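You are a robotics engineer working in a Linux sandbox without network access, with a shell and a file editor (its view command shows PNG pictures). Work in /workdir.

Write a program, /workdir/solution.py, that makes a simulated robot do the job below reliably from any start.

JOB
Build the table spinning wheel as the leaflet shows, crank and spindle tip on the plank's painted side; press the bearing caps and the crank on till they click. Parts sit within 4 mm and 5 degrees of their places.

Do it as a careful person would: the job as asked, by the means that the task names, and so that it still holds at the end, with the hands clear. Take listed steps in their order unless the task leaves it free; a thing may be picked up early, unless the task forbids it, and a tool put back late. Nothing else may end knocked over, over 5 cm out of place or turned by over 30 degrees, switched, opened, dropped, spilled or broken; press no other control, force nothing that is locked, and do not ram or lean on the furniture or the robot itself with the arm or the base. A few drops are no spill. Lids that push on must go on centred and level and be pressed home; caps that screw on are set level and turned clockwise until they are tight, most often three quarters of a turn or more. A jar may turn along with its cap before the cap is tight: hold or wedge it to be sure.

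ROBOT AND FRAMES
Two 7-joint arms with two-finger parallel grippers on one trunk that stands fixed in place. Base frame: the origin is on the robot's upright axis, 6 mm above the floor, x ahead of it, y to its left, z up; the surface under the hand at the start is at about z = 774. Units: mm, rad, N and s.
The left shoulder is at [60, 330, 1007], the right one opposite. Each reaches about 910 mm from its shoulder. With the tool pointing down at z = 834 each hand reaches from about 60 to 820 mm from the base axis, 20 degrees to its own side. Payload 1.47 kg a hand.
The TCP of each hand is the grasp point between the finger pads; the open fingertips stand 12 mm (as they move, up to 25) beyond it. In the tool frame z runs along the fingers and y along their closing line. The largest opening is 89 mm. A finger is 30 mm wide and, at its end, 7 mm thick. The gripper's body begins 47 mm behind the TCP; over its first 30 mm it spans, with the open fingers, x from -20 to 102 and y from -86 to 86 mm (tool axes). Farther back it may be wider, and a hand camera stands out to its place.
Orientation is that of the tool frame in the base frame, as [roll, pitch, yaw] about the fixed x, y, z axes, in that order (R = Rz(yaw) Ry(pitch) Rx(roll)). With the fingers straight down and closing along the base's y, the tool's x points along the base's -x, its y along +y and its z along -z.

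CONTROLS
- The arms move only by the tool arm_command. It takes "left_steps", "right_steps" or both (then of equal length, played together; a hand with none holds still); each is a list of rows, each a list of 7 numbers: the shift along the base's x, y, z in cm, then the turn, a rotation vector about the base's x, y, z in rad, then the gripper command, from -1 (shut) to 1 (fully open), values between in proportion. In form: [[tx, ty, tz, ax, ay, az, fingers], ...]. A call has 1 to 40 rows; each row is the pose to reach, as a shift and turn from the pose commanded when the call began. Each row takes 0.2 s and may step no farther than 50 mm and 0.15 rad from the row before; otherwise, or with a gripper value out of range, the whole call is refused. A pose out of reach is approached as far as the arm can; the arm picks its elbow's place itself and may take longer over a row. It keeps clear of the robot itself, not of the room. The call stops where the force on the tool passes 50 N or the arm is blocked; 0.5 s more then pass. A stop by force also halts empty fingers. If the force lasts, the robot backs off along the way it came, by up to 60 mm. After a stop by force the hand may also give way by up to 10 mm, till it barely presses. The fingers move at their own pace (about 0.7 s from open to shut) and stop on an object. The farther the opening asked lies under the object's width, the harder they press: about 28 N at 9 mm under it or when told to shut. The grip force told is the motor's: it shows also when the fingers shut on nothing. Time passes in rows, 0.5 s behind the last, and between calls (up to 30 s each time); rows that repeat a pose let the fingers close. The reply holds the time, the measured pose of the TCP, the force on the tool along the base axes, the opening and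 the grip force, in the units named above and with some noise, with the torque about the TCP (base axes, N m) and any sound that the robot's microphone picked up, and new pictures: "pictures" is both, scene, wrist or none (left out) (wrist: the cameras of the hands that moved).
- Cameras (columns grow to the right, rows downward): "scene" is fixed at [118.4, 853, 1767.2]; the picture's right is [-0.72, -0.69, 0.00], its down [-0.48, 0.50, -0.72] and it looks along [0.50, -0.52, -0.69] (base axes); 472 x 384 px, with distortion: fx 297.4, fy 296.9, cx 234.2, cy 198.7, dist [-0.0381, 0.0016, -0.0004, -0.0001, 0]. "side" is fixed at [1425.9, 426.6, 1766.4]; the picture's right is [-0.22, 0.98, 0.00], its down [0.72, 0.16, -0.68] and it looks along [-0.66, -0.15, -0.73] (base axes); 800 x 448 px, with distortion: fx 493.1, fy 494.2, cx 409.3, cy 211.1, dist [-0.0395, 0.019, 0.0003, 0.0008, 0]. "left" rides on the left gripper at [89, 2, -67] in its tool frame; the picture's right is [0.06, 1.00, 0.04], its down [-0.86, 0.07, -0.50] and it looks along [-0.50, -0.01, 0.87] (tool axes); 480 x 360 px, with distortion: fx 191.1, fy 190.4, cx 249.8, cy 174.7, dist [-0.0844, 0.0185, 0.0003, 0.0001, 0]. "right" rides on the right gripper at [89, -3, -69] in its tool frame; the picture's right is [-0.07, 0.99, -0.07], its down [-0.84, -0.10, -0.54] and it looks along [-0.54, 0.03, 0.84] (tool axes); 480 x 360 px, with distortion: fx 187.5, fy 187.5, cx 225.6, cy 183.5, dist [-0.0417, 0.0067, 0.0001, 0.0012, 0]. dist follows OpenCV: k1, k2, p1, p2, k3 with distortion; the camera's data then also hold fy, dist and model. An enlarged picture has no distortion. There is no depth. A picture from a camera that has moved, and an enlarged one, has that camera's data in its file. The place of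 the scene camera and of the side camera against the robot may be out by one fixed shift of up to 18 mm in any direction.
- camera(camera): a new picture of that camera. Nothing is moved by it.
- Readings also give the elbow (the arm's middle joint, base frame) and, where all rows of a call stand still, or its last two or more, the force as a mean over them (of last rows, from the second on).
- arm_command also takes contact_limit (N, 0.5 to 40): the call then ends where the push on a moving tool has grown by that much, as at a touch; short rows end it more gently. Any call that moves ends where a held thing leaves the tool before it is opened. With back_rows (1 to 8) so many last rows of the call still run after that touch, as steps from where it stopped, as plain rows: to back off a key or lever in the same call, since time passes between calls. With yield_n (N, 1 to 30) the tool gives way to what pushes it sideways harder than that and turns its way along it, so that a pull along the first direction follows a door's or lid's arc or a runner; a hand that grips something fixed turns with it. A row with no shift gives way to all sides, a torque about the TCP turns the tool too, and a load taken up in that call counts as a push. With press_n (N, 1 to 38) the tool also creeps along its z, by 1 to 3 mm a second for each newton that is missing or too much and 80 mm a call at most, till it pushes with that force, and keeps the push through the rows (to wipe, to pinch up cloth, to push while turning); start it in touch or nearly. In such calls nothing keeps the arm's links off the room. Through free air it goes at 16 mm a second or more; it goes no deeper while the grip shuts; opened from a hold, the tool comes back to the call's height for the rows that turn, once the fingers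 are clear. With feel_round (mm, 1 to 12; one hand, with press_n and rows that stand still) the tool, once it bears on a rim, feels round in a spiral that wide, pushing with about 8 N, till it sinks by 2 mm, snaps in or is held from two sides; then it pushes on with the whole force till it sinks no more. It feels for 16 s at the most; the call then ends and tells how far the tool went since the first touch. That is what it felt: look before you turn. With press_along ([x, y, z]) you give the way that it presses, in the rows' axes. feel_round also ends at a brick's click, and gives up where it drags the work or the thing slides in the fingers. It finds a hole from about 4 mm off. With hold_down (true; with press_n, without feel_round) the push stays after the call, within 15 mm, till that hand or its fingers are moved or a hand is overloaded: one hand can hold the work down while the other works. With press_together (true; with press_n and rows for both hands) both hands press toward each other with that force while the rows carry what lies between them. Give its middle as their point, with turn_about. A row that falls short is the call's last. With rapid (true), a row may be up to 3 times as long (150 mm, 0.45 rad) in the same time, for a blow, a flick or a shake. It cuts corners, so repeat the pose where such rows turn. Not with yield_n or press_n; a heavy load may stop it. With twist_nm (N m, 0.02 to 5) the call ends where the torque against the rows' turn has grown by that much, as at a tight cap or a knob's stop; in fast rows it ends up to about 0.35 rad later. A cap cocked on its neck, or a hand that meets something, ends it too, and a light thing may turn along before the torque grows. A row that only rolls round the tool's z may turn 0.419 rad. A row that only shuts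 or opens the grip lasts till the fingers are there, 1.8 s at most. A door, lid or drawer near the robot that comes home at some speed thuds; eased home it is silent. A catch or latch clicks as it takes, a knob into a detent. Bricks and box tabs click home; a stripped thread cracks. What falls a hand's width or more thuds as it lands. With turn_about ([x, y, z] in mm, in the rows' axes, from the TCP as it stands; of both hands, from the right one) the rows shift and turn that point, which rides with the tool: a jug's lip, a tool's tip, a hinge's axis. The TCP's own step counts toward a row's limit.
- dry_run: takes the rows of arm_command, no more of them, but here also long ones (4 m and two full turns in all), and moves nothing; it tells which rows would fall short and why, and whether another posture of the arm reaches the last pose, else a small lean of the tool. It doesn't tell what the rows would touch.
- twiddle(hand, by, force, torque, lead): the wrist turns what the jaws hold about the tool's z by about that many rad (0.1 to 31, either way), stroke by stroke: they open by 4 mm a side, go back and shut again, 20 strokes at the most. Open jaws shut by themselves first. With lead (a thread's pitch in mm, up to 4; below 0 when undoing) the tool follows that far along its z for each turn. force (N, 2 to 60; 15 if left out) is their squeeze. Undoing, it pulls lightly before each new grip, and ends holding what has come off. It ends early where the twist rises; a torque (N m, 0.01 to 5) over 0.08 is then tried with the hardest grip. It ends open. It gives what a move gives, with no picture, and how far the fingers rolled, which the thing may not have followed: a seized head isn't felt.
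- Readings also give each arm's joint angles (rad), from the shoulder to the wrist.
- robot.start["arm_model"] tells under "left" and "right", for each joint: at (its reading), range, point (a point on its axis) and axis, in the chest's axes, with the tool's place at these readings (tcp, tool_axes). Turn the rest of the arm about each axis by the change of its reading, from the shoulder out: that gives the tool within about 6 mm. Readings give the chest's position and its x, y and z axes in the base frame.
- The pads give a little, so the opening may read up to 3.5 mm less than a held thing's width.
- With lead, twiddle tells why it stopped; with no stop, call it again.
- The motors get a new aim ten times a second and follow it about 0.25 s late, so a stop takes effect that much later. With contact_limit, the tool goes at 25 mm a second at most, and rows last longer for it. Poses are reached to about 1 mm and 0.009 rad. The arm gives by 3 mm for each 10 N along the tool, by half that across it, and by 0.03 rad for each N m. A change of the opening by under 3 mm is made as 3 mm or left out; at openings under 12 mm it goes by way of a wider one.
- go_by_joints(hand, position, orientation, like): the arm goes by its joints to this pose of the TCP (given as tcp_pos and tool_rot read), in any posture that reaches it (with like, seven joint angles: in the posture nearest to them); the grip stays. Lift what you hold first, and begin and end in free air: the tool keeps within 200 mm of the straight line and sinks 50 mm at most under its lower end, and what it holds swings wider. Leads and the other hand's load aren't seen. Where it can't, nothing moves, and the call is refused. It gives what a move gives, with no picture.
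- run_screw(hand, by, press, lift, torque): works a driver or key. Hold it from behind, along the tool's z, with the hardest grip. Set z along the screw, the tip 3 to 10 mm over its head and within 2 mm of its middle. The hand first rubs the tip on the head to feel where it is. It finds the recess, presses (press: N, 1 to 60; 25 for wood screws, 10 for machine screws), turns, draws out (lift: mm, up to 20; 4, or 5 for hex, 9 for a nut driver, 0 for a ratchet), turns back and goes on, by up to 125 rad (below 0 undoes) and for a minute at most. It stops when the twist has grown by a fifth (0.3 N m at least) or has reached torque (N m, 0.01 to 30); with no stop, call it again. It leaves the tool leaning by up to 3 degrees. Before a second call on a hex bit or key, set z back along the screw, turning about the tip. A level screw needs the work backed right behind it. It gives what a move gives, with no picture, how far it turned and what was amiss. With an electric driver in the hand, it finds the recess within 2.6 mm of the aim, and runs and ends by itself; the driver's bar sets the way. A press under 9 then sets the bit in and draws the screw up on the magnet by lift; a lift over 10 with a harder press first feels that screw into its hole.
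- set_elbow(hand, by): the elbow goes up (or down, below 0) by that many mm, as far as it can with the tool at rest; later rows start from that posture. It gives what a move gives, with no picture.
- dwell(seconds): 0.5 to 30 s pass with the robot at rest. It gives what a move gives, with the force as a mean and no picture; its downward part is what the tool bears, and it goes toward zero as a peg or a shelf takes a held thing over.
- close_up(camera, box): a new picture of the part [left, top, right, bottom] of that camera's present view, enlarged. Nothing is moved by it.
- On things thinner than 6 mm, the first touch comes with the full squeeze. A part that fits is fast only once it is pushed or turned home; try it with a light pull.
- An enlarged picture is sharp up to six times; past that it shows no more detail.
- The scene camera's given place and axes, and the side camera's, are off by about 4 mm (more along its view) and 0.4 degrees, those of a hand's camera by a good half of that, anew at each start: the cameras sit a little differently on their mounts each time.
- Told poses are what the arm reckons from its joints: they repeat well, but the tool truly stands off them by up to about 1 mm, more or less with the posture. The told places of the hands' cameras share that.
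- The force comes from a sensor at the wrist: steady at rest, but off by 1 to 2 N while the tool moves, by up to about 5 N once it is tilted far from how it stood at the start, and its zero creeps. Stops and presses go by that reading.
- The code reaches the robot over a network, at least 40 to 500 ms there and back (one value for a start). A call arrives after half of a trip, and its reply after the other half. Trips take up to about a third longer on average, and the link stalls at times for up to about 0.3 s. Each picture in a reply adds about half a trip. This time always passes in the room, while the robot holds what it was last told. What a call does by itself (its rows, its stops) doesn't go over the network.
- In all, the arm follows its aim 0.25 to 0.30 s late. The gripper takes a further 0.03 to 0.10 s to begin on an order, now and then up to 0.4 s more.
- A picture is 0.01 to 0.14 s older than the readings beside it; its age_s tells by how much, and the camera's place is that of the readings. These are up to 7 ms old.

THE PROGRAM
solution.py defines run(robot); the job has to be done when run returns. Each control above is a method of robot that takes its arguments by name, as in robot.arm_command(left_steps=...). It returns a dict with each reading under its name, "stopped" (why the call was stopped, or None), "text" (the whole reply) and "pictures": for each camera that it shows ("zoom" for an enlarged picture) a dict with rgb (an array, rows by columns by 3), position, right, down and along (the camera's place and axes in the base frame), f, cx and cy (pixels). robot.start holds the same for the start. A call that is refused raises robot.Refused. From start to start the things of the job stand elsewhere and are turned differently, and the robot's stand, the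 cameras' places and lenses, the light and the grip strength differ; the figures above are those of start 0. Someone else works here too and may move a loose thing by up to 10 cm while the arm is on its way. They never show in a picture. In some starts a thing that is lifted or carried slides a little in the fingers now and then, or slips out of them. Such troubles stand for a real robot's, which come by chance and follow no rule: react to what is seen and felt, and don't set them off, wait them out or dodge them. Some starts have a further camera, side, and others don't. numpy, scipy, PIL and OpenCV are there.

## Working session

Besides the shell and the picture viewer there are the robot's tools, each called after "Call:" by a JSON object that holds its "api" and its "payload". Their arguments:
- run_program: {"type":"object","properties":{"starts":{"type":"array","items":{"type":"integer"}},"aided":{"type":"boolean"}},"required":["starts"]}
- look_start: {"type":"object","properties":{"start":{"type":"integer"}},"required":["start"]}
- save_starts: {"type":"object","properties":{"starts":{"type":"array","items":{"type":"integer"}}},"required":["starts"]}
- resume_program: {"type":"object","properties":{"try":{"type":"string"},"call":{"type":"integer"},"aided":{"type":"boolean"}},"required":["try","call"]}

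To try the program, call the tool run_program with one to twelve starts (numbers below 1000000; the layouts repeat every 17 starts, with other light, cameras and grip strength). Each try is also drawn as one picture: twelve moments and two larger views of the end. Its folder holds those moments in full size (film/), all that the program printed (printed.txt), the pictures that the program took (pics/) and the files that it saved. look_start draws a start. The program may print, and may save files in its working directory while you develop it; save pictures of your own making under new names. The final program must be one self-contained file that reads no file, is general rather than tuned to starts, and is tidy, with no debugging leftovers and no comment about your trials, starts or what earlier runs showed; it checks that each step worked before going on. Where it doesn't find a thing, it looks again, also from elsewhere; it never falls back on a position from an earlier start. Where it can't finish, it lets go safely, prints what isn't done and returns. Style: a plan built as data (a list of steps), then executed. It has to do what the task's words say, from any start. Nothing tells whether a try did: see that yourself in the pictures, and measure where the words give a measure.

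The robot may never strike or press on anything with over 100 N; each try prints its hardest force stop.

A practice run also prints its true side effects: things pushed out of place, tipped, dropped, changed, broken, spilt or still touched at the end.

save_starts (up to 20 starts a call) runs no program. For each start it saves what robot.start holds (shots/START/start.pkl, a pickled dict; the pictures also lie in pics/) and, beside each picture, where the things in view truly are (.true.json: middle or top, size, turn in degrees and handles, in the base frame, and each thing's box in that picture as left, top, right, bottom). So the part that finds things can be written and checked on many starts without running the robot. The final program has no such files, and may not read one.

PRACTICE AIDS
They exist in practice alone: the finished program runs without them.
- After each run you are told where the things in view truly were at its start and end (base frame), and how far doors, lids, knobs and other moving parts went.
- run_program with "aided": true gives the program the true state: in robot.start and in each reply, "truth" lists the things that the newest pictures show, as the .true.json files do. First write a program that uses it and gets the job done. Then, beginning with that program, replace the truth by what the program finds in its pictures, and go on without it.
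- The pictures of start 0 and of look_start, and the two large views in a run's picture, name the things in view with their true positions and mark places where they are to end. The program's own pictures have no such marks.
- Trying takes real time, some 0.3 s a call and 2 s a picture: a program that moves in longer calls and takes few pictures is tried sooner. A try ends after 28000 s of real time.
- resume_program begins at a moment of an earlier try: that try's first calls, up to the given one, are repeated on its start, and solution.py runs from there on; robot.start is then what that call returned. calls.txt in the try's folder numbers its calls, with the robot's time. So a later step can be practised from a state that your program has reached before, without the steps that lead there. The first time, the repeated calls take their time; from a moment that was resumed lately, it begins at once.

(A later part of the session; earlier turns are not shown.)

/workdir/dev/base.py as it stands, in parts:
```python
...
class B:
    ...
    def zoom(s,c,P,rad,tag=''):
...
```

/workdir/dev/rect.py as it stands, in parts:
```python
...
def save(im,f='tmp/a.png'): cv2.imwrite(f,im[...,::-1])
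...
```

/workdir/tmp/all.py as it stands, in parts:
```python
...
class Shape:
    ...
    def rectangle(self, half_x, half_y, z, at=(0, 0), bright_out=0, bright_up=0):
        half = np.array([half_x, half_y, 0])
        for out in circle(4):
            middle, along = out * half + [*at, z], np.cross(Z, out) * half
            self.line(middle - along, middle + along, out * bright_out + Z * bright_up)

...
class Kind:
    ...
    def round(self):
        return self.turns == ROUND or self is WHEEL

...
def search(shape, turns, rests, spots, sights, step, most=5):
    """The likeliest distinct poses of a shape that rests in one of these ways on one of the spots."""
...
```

View /workdir/tmp/ends039_0.png

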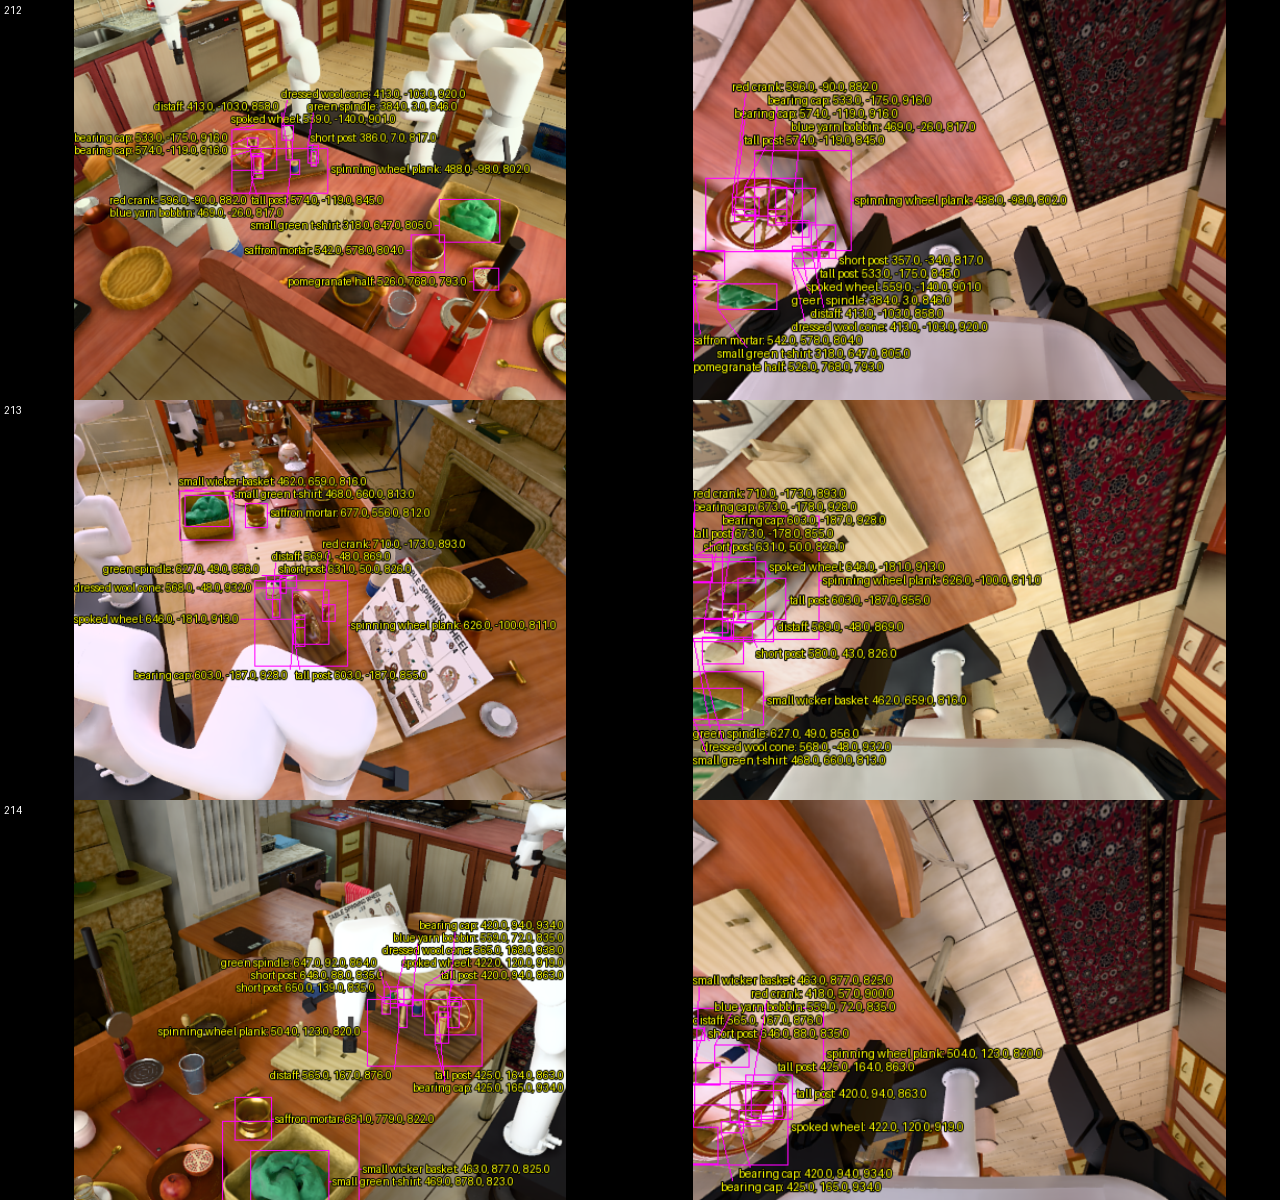

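View /workdir/tmp/ends039_1.png

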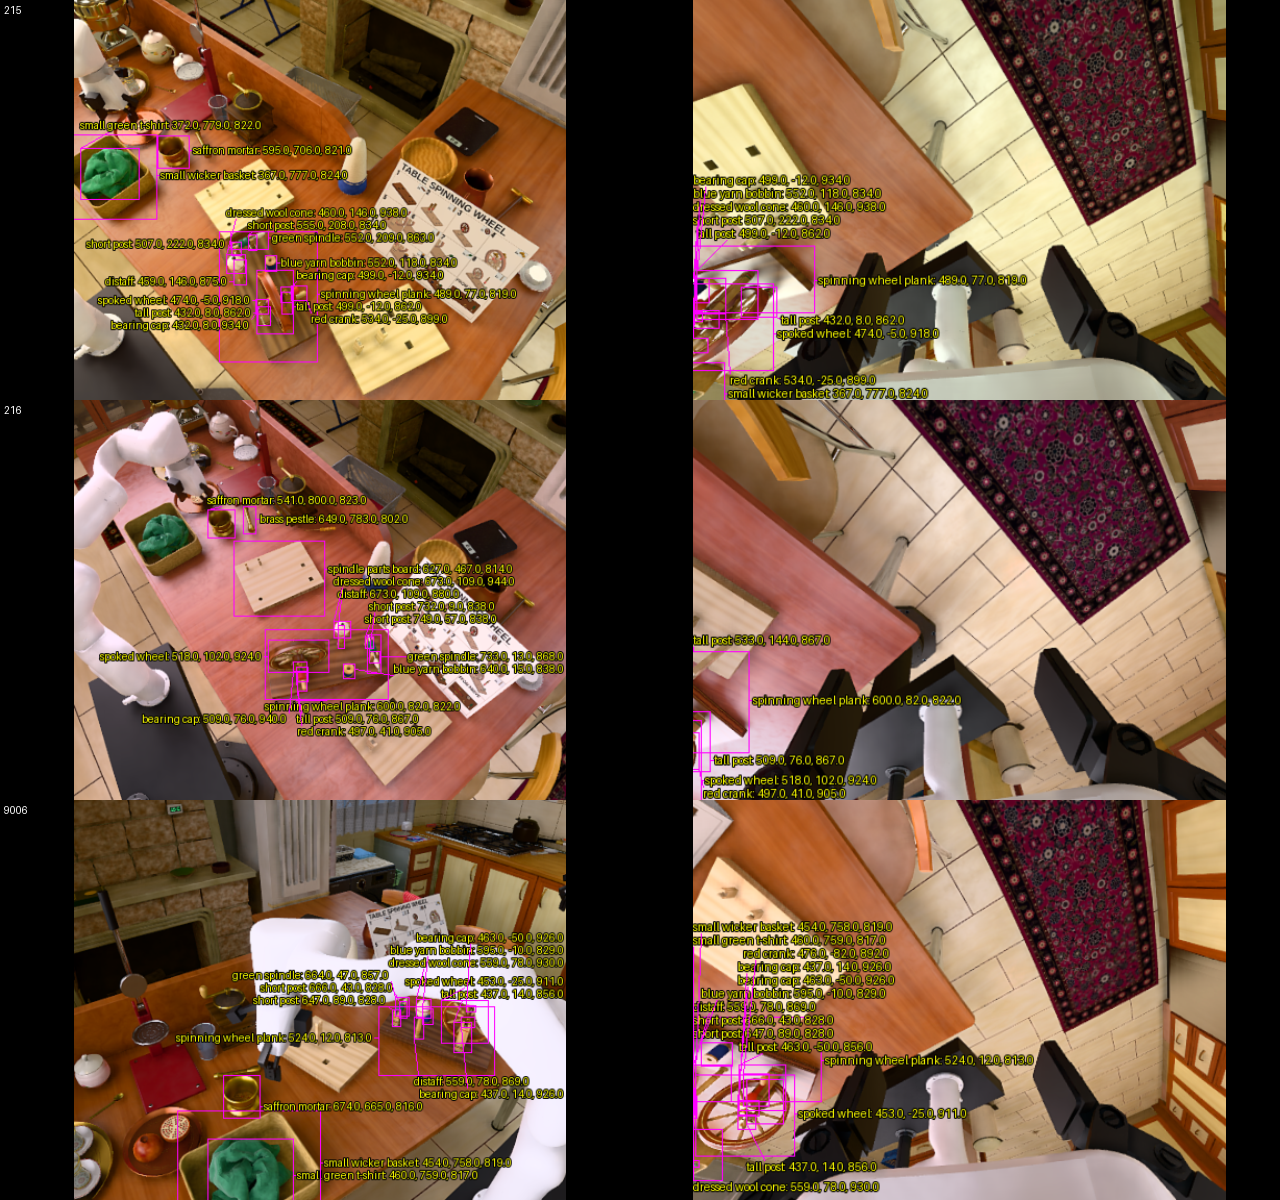

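View /workdir/tmp/ends039_2.png

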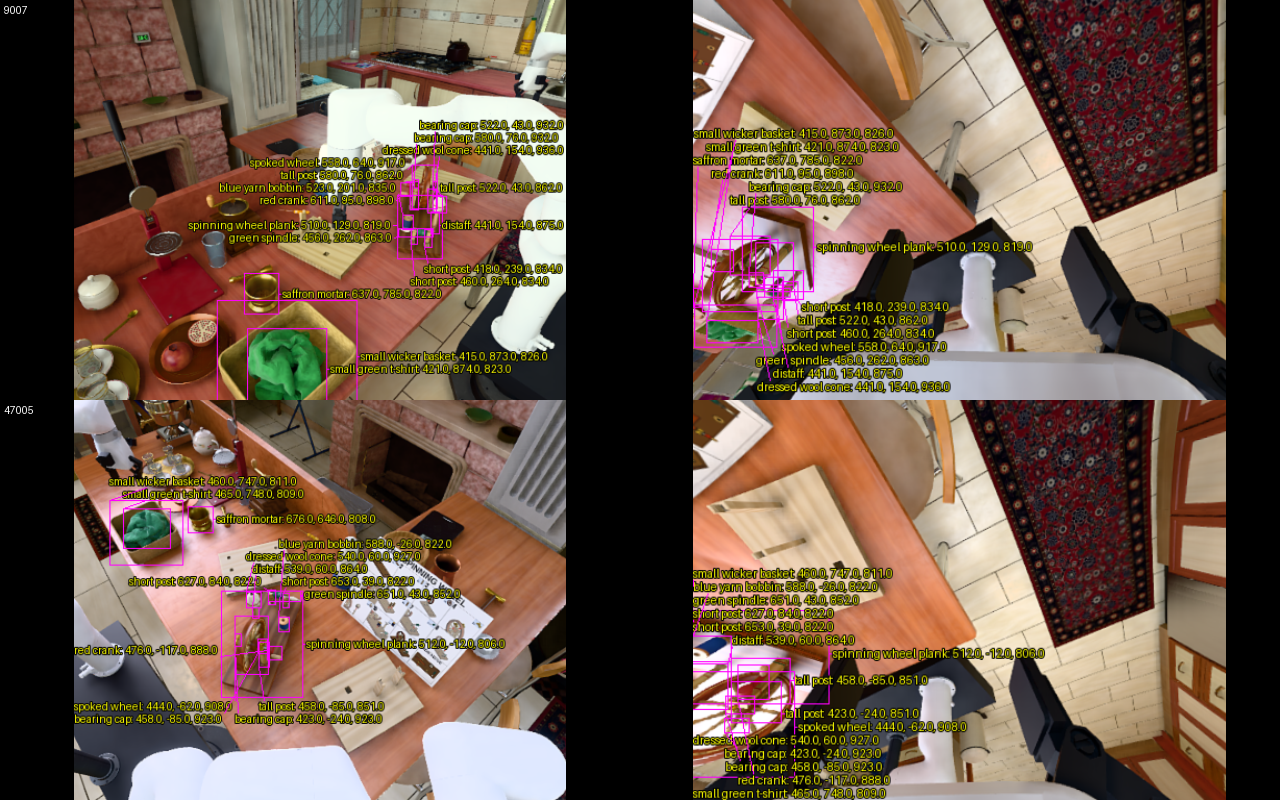

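View /workdir/tmp/ends039_3.png

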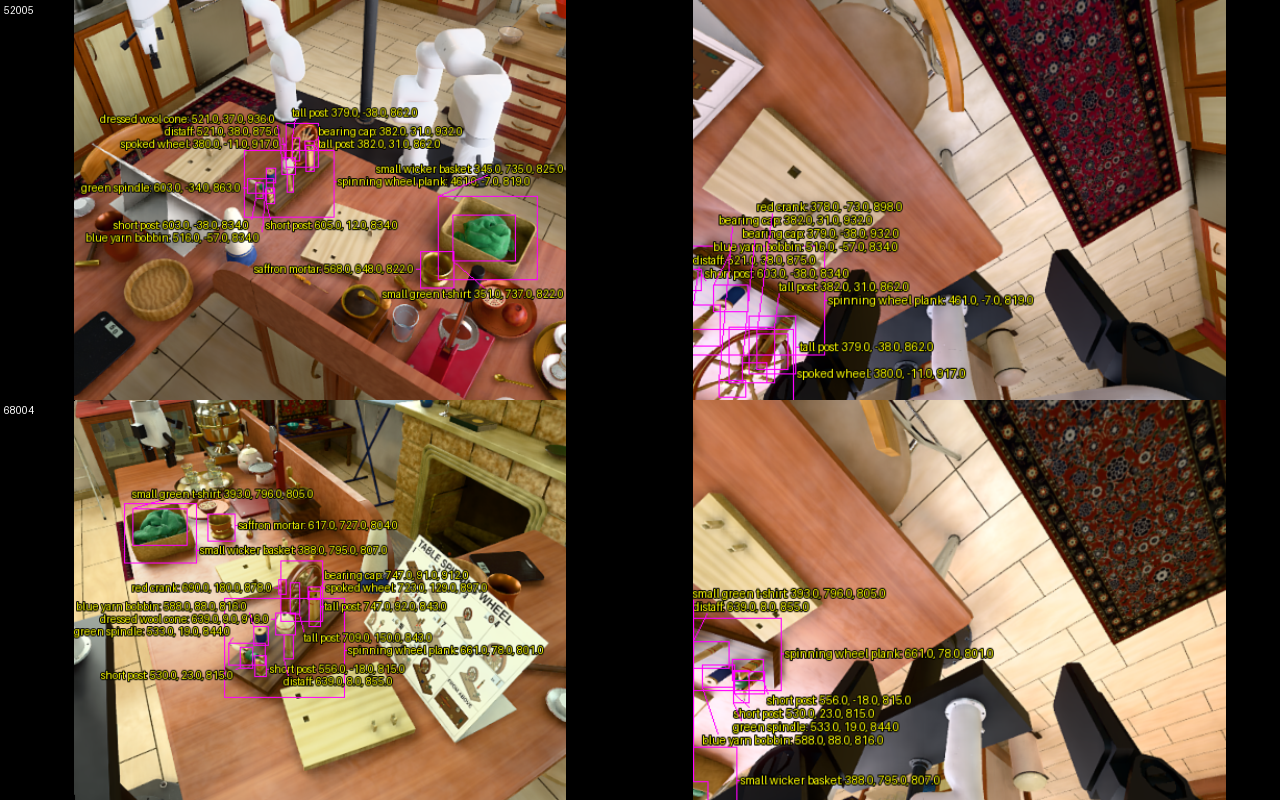

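```bash
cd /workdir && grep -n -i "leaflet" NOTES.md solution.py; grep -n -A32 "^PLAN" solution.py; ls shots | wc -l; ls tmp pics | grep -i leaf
```

```text
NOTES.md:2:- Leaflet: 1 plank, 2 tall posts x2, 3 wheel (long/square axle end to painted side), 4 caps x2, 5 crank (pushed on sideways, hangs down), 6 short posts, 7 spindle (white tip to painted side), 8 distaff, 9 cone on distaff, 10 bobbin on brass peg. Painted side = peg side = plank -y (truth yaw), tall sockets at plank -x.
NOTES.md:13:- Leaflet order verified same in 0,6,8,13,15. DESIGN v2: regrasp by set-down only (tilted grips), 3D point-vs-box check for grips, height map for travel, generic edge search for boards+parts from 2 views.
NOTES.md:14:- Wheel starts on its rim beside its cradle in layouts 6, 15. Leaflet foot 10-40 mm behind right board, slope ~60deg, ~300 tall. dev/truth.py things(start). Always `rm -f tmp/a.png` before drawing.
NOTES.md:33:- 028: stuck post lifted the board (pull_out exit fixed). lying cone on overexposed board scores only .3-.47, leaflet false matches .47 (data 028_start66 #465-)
238:PLANK_SIZE = 380, 156, 26
239-BOARD_SIZE = 220, 280, 22
240-TENON = 16
241-USUAL_SCALE = 0.96
242-
243-
244-def plank_shape(scale):
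245-    """Origin in the middle of the top face; the painted side, by the peg, is toward -y."""
246-    shape = Shape(scale)
247-    length, width, height = PLANK_SIZE
248-    shape.box((-length / 2, length / 2), (-width / 2, width / 2), (-height, 0))
249-    for sockets, half_x, half_y in ((TALL_SOCKETS, 11.5, 9.5), (SHORT_SOCKETS, 8.5, 7.5)):
250-        for at in sockets:
251-            shape.rectangle(half_x, half_y, 0, at, bright_out=1)
252-            shape.rectangle(half_x + 2.5, half_y + 2.5, 0, at, bright_out=-1)
253-    shape.ring(7.5, 0, DISTAFF_HOLE, bright_out=1)
254-    shape.ring(10, 0, DISTAFF_HOLE, bright_out=-1)
255-    shape.lathe([(4, 0), (4, 37), (2, 40)], at=PEG)
256-    return shape
257-
258-
259-def slab_shape(scale, length, width, height):
260-    shape = Shape(scale, 6)
261-    shape.box((-length / 2, length / 2), (-width / 2, width / 2), (-height, 0))
262-    shape.outline([(length / 2, -height), (length / 2, 0)], width / 2)
263-    return shape
264-
265-
266-def cradle_shape(scale, half_length, inner, outer, height):
267-    shape = Shape(scale)
268-    for side in (-1, 1):
269-        shape.box((-half_length, half_length), (side * inner, side * outer), (0, height))
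270-    return shape
--
468:PLAN = [
469-    Step("rear tall post", TALL_POST, pose(UPRIGHT, (*TALL_SOCKETS[0], -TENON)), TENON),
470-    Step("front tall post", TALL_POST, pose(UPRIGHT, (*TALL_SOCKETS[1], -TENON)), TENON),
471-    Step("wheel", WHEEL, pose(LEVEL, (-85, 0, 110)), 16, ("rear tall post", "front tall post")),
472-    Step("rear cap", CAP, pose(UPRIGHT, (*TALL_SOCKETS[0], 115)), 7, ("rear tall post",), press_at=25),
473-    Step("front cap", CAP, pose(UPRIGHT, (*TALL_SOCKETS[1], 115)), 7, ("front tall post",), press_at=25),
474-    Step("crank", CRANK, pose(LEVEL @ rot(-Z * PI / 2), (-85, -53.5, 110)), 13, ("wheel",),
475-         way=(0, 1, 0), press_at=19, back_at=-49),
476-    Step("rear short post", SHORT_POST, pose(UPRIGHT, (*SHORT_SOCKETS[0], -TENON)), TENON),
477-    Step("front short post", SHORT_POST, pose(UPRIGHT, (*SHORT_SOCKETS[1], -TENON)), TENON),
478-    Step("spindle", SPINDLE, pose(LEVEL, (150, 0, 53.5)), 12, ("rear short post", "front short post")),
479-    Step("distaff", DISTAFF, pose(UPRIGHT, (*DISTAFF_HOLE, -TENON)), TENON),
480-    Step("wool cone", CONE, pose(UPRIGHT, (*DISTAFF_HOLE, 102.5)), 46, ("distaff",)),
481-    Step("bobbin", BOBBIN, pose(UPRIGHT, (*PEG, 0)), 40),
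482-]
483-
484-
485-# ---------------------------------------------------------------------------- seeing
486-
487-DIRECTIONS = 12
488-Fit = namedtuple("Fit", "pose support seen information")
489-
490-
491-def camera_pose(picture):
492-    axes = np.column_stack([picture["right"], picture["down"], picture["along"]])
493-    return pose(rot(rotvec(axes)), picture["position"])
494-
495-
496-def ramp(value, low, high):
497-    return np.clip((value - low) / (high - low), 0, 1)
498-
499-
500-def colour_likeness(rgb):
--
1759:PLANK_AREAS = (560, 30), (600, 150), (600, -120), (470, 0), (700, 0)
1760-BOARD_AREAS = (640, 340), (640, 220), (640, 460), (520, 340), (740, 340)
1761-SURE, CLEAR, LIKELY, POSSIBLE = 0.75, 0.48, 0.36, 0.26
1762-AMID_CLUTTER = 0.7  # what a match is worth beside the work, where other things may look like the part
1763-DEPTH_NOISE, LONGEST_SLIDE, WIDEST_DROOP = 2.5, 26, 1.2
1764-
1765-
1766-class Scout(Mover):
1767-    """Finds the things with the hand cameras and keeps the bench up to date."""
1768-
1769-    def __init__(self, robot):
1770-        super().__init__(robot)
1771-        self.last_seen = {}
1772-
1773-    def hand_blockers(self):
1774-        return ([(gripper_shape(round(arm.opening)), arm.pose) for arm in self.arms]
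1775-                + [(arm.load.part.shape, arm.pose @ arm.load.offset) for arm in self.arms if arm.load])
1776-
1777-    def sight(self, arm, points, margin=10.0):
1778-        """An enlarged picture of the points, and what may hide things in it."""
1779-        blockers = [(thing.shape, thing.pose) for thing in self.bench.parts + self.bench.supports]
1780-        return arm.look(points, margin), blockers + self.hand_blockers()
1781-
1782-    def look_down_on(self, arm, centre, distance, aside=0.0, part=None):
1783-        way = Z + rot(Z * aside) @ unit((arm.shoulder - centre) * [1, 1, 0]) * (0.55 if aside else 0.15)
1784-        self.go_to_see(arm, centre, distance, lambda tools, eyes: 5 * angle(eyes - centre, way)
1785-                       + 0.4 * abs(arm.posture(tools).roll), part)
1786-
1787-    def two_sights(self, points, distance, arm=None, part=None):
1788-        centre, sights = (points.min(0) + points.max(0)) / 2, []
1789-        arm = arm or self.viewer(centre)
1790-        for aside in (-1.1, 1.1):
1791-            self.look_down_on(arm, centre, distance, aside * arm.side, part)
37
```

```bash
cd /workdir && ls runs | wc -l && ls runs | head -30 && ls runs/001*/pics runs/002*/pics 2>/dev/null | head -60; python3 -c "
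from PIL import Image
import glob
for f in sorted(glob.glob('runs/039*/film/00*')): print(f, Image.open(f).size)
for f in sorted(glob.glob('runs/039*/pics/000*scene.png')): print(f, Image.open(f).size)
"; ls pics | head; ls shots
```

```text
136
002_start0
003_start8
005_start0
006_start0
007_start2
008_start13
008_start15
008_start6
009_start13
009_start15
009_start5
010_start5
011_start5
012_start5
013_start5
014_start5
015_start5
016_start5
017_start3
018_start0
018_start7
019_start0
020_start1
020_start14
020_start3
020_start4
020_start7
020_start9
021_start19
021_start23
runs/002_start0/pics:
000_left.json
000_left.png
000_right.json
000_right.png
000_scene.json
000_scene.png
000_side.json
000_side.png
001_zoom.json
001_zoom.png
002_zoom.json
002_zoom.png
003_zoom.json
003_zoom.png
004_zoom.json
004_zoom.png
005_zoom.json
005_zoom.png
006_zoom.json
006_zoom.png
007_zoom.json
007_zoom.png
runs/039_start212/film/00_0s.png (640, 400)
runs/039_start213/film/00_0s.png (640, 400)
runs/039_start214/film/00_0s.png (640, 400)
runs/039_start215/film/00_0s.png (640, 400)
runs/039_start216/film/00_0s.png (640, 400)
runs/039_start31001/film/00_0s.png (640, 400)
runs/039_start47005/film/00_0s.png (640, 400)
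runs/039_start52005/film/00_0s.png (640, 400)
runs/039_start68004/film/00_0s.png (640, 400)
runs/039_start9006/film/00_0s.png (640, 400)
runs/039_start9007/film/00_0s.png (640, 400)
runs/039_start9008/film/00_0s.png (640, 400)
runs/039_start212/pics/000_scene.png (472, 384)
runs/039_start213/pics/000_scene.png (472, 384)
runs/039_start214/pics/000_scene.png (472, 384)
runs/039_start215/pics/000_scene.png (472, 384)
runs/039_start216/pics/000_scene.png (472, 384)
runs/039_start31001/pics/000_scene.png (472, 384)
runs/039_start47005/pics/000_scene.png (472, 384)
runs/039_start52005/pics/000_scene.png (472, 384)
runs/039_start68004/pics/000_scene.png (472, 384)
runs/039_start9006/pics/000_scene.png (472, 384)
runs/039_start9007/pics/000_scene.png (472, 384)
runs/039_start9008/pics/000_scene.png (472, 384)
0
1
10
1019
1020
1021
1022
1023
1024
1025
1026
1027
1028
1029
1030
1031
1032
11
12
13
14
15
16
17
18
2
3
34
35
4
5
51
52
6
7
8
9
```

```bash
cd /workdir && python3 -c "
from PIL import Image, ImageDraw
import glob
fs=sorted(glob.glob('runs/002_start0/pics/*zoom.png'))+sorted(glob.glob('runs/003_start8/pics/*zoom.png'))
fs=fs[:30]
out=Image.new('RGB',(1260,170*((len(fs)+5)//6)))
for k,f in enumerate(fs):
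    im=Image.open(f).convert('RGB'); s=im.size; im.thumbnail((210,170))
    ImageDraw.Draw(im).text((2,2),f[5:8]+' '+f.split('/')[-1][:3]+str(s),fill='cyan')
    out.paste(im,(210*(k%6),170*(k//6)))
out.save('tmp/leafidx.png')
"
```

```text
(no output)
```

View /workdir/tmp/leafidx.png

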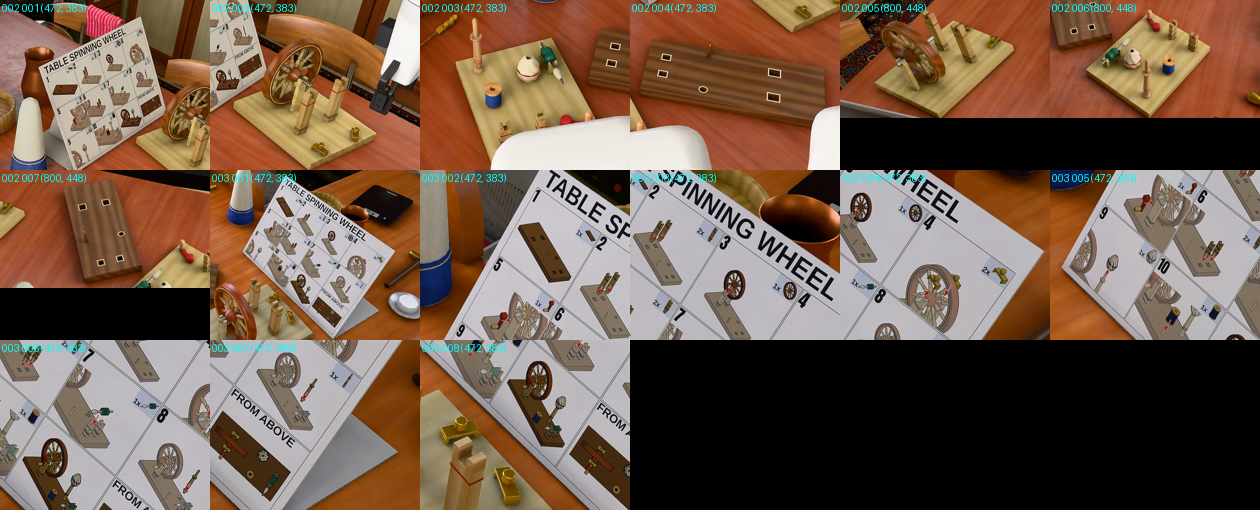

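```bash
cd /workdir && cat > dev/leafcmp.py <<'EOF'
import cv2, glob, numpy as np, re, collections
from multiprocessing import Pool
cv2.setNumThreads(1)
ref=cv2.imread('runs/003_start8/pics/001_zoom.png')
k=472/210
c=np.float32([[(286-210)*k,(176-170)*k],[(399-210)*k,(240-170)*k],[(341-210)*k,(333-170)*k],[(243-210)*k,(255-170)*k]])
W,H=400,320
Hr=cv2.getPerspectiveTransform(c,np.float32([[0,0],[W,0],[W,H],[0,H]]))
flat=cv2.warpPerspective(ref,Hr,(W,H))
sift=cv2.SIFT_create(contrastThreshold=0.02)
P,D=[],[]
for sx,sy,sh in [(1,1,0),(.6,1,0),(1,.6,0),(.7,1,.4),(.7,1,-.4),(1,.7,.3),(1,.7,-.3)]:
    A=np.float32([[sx,sh,150],[0,sy,10]])
    im=cv2.GaussianBlur(cv2.warpAffine(flat,A,(720,350)),(0,0),1.3)
    kp,d=sift.detectAndCompute(im,None)
    Ai=cv2.invertAffineTransform(A)
    P+= [Ai@np.r_[p.pt,1] for p in kp]; D.append(d)
P=np.float32(P); D=np.vstack(D)
g=lambda im: cv2.cvtColor(im,cv2.COLOR_BGR2GRAY).astype(np.float32)
def band(im):
    x=g(im); return cv2.GaussianBlur(x,(0,0),2.5)-cv2.GaussianBlur(x,(0,0),14)
def one(f):
    im=cv2.resize(cv2.imread(f),None,fx=3,fy=3,interpolation=cv2.INTER_CUBIC)
    kp,d=sift.detectAndCompute(im,None)
    m=[a for a,b in cv2.BFMatcher().knnMatch(D,d,2) if a.distance<.78*b.distance]
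    if len(m)<12: return f,0,None
    M,inl=cv2.findHomography(np.float32([P[a.queryIdx] for a in m]),np.float32([kp[a.trainIdx].pt for a in m]),cv2.RANSAC,4)
    if M is None: return f,0,None
    w=cv2.warpPerspective(im,M,(W,H),flags=cv2.WARP_INVERSE_MAP|cv2.INTER_LINEAR)
    a,b=band(w)[10:-10,10:-10].ravel(),band(flat)[10:-10,10:-10].ravel()
    return f,float(np.nan_to_num(np.corrcoef(a,b)[0,1])),w
fs={}
for f in sorted(glob.glob('runs/*/film/00_*.png')): fs[int(re.search(r'start(\d+)',f)[1])]=f
for f in glob.glob('shots/*/pics/*scene.png'): fs.setdefault(int(f.split('/')[1]),f)
with Pool() as p: res=p.map(one,list(fs.values()))
good=[(s,r,w) for s,(f,r,w) in zip(fs,res) if r>.3]
good.sort(key=lambda t:(t[0]%17,t[0]))
print(len(fs),'starts; leaflet found in',len(good),'layouts',sorted({s%17 for s,_,_ in good}))
print([(s,round(r,2)) for s,r,_ in good])
tiles=[cv2.resize(flat,(250,200))]
for s,r,w in good:
    t=cv2.resize(w,(250,200),interpolation=cv2.INTER_AREA); cv2.rectangle(t,(0,0),(130,16),(0,0,0),-1); cv2.putText(t,f'{s} L{s%17} {r:.2f}',(2,12),0,.45,(0,255,255),1); tiles.append(t)
for i in range(0,len(tiles),25):
    ts=tiles[i:i+25]; ts+= [np.zeros_like(tiles[0])]*(-len(ts)%5)
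    cv2.imwrite(f'tmp/leaf_{i//25}.png',np.vstack([np.hstack(ts[j:j+5]) for j in range(0,len(ts),5)]))
EOF
timeout 560 python3 dev/leafcmp.py 2>&1 | tail -5; ls tmp/leaf_*
```

```text
133 starts; leaflet found in 116 layouts [0, 1, 2, 3, 4, 5, 6, 7, 8, 9, 10, 11, 12, 13, 14, 15, 16]
[(0, 0.89), (17, 0.98), (34, 0.97), (51, 0.98), (102, 0.97), (204, 0.97), (1020, 0.98), (2040, 0.95), (47005, 0.97), (1, 0.93), (18, 0.99), (35, 0.97), (52, 0.94), (69, 0.98), (103, 0.98), (1021, 0.95), (2, 0.68), (19, 0.84), (87, 0.96), (104, 0.95), (206, 0.91), (1022, 0.96), (3011, 0.92), (3, 0.93), (37, 0.98), (54, 0.98), (71, 0.97), (105, 0.98), (207, 0.92), (1023, 0.98), (4, 0.92), (55, 0.98), (72, 0.95), (106, 0.97), (208, 0.98), (1024, 0.98), (4016, 0.96), (68004, 0.98), (39, 0.94), (73, 0.91), (107, 0.93), (1025, 0.94), (6, 0.98), (23, 0.98), (40, 0.98), (74, 0.98), (108, 0.98), (210, 0.98), (1026, 0.93), (5021, 0.94), (41, 0.93), (58, 0.91), (6025, 0.97), (8, 0.99), (25, 0.98), (76, 0.97), (110, 0.98), (7012, 0.98), (9, 0.95), (26, 0.94), (43, 0.97), (60, 0.97), (77, 0.93), (111, 0.98), (213, 0.98), (1029, 0.93), (10, 0.98), (27, 0.96), (61, 0.91), (78, 0.98), (112, 0.93), (214, 0.93), (1030, 0.98), (11, 0.95), (28, 0.95), (45, 0.97), (62, 0.94), (113, 0.93), (215, 0.98), (1031, 0.86), (12, 0.98), (29, 0.98), (46, 0.98), (63, 0.97), (80, 0.95), (114, 0.98), (216, 0.97), (1032, 0.99), (13, 0.98), (30, 0.91), (47, 0.98), (81, 0.97), (200, 0.92), (9006, 0.93), (14, 0.91), (31, 0.98), (48, 0.9), (65, 0.92), (116, 0.94), (201, 0.94), (9007, 0.91), (15, 0.97), (32, 0.93), (49, 0.98), (66, 0.46), (83, 0.93), (100, 0.98), (202, 0.95), (9008, 0.98), (16, 0.98), (33, 0.97), (50, 0.9), (84, 0.93), (101, 0.92), (1019, 0.98), (8006, 0.91)]
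tmp/leaf_0.png
tmp/leaf_1.png
tmp/leaf_2.png
tmp/leaf_3.png
tmp/leaf_4.png
```

View /workdir/tmp/leaf_0.png

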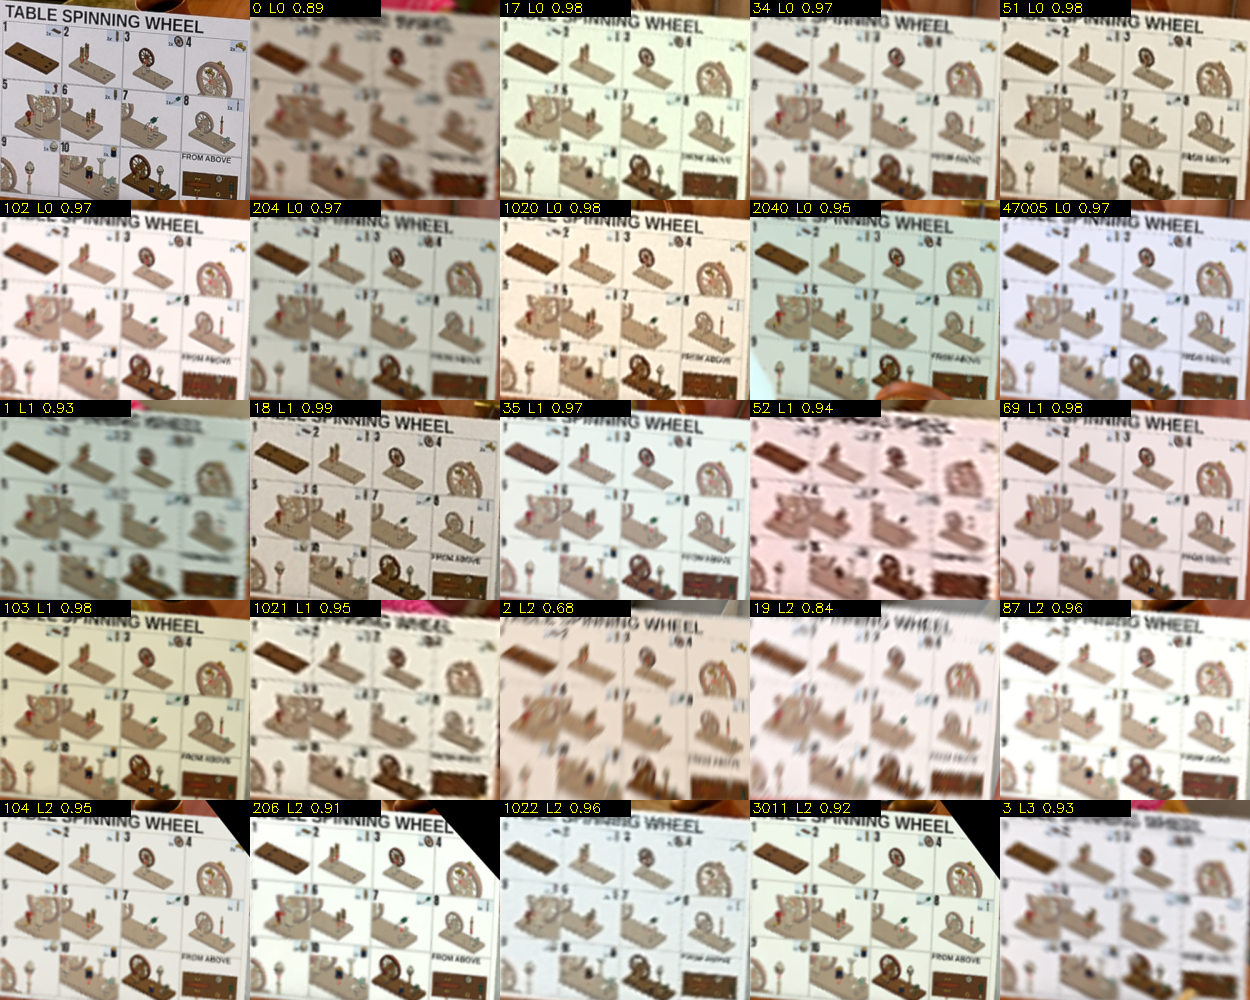

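View /workdir/tmp/leaf_4.png

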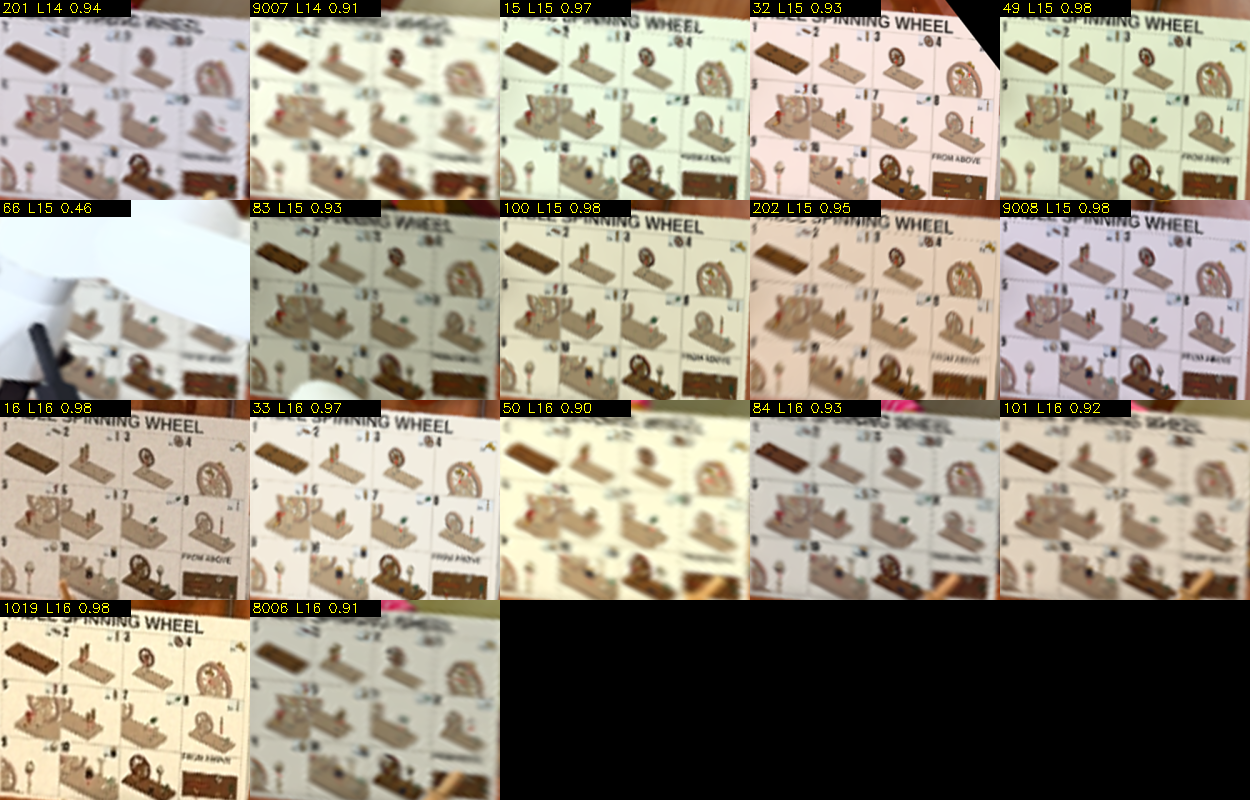

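```bash
cd /workdir && cmp solution.py runs/039_start212/solution.py && python3 -m py_compile solution.py && echo unchanged-and-compiles
```

```text
unchanged-and-compiles
```

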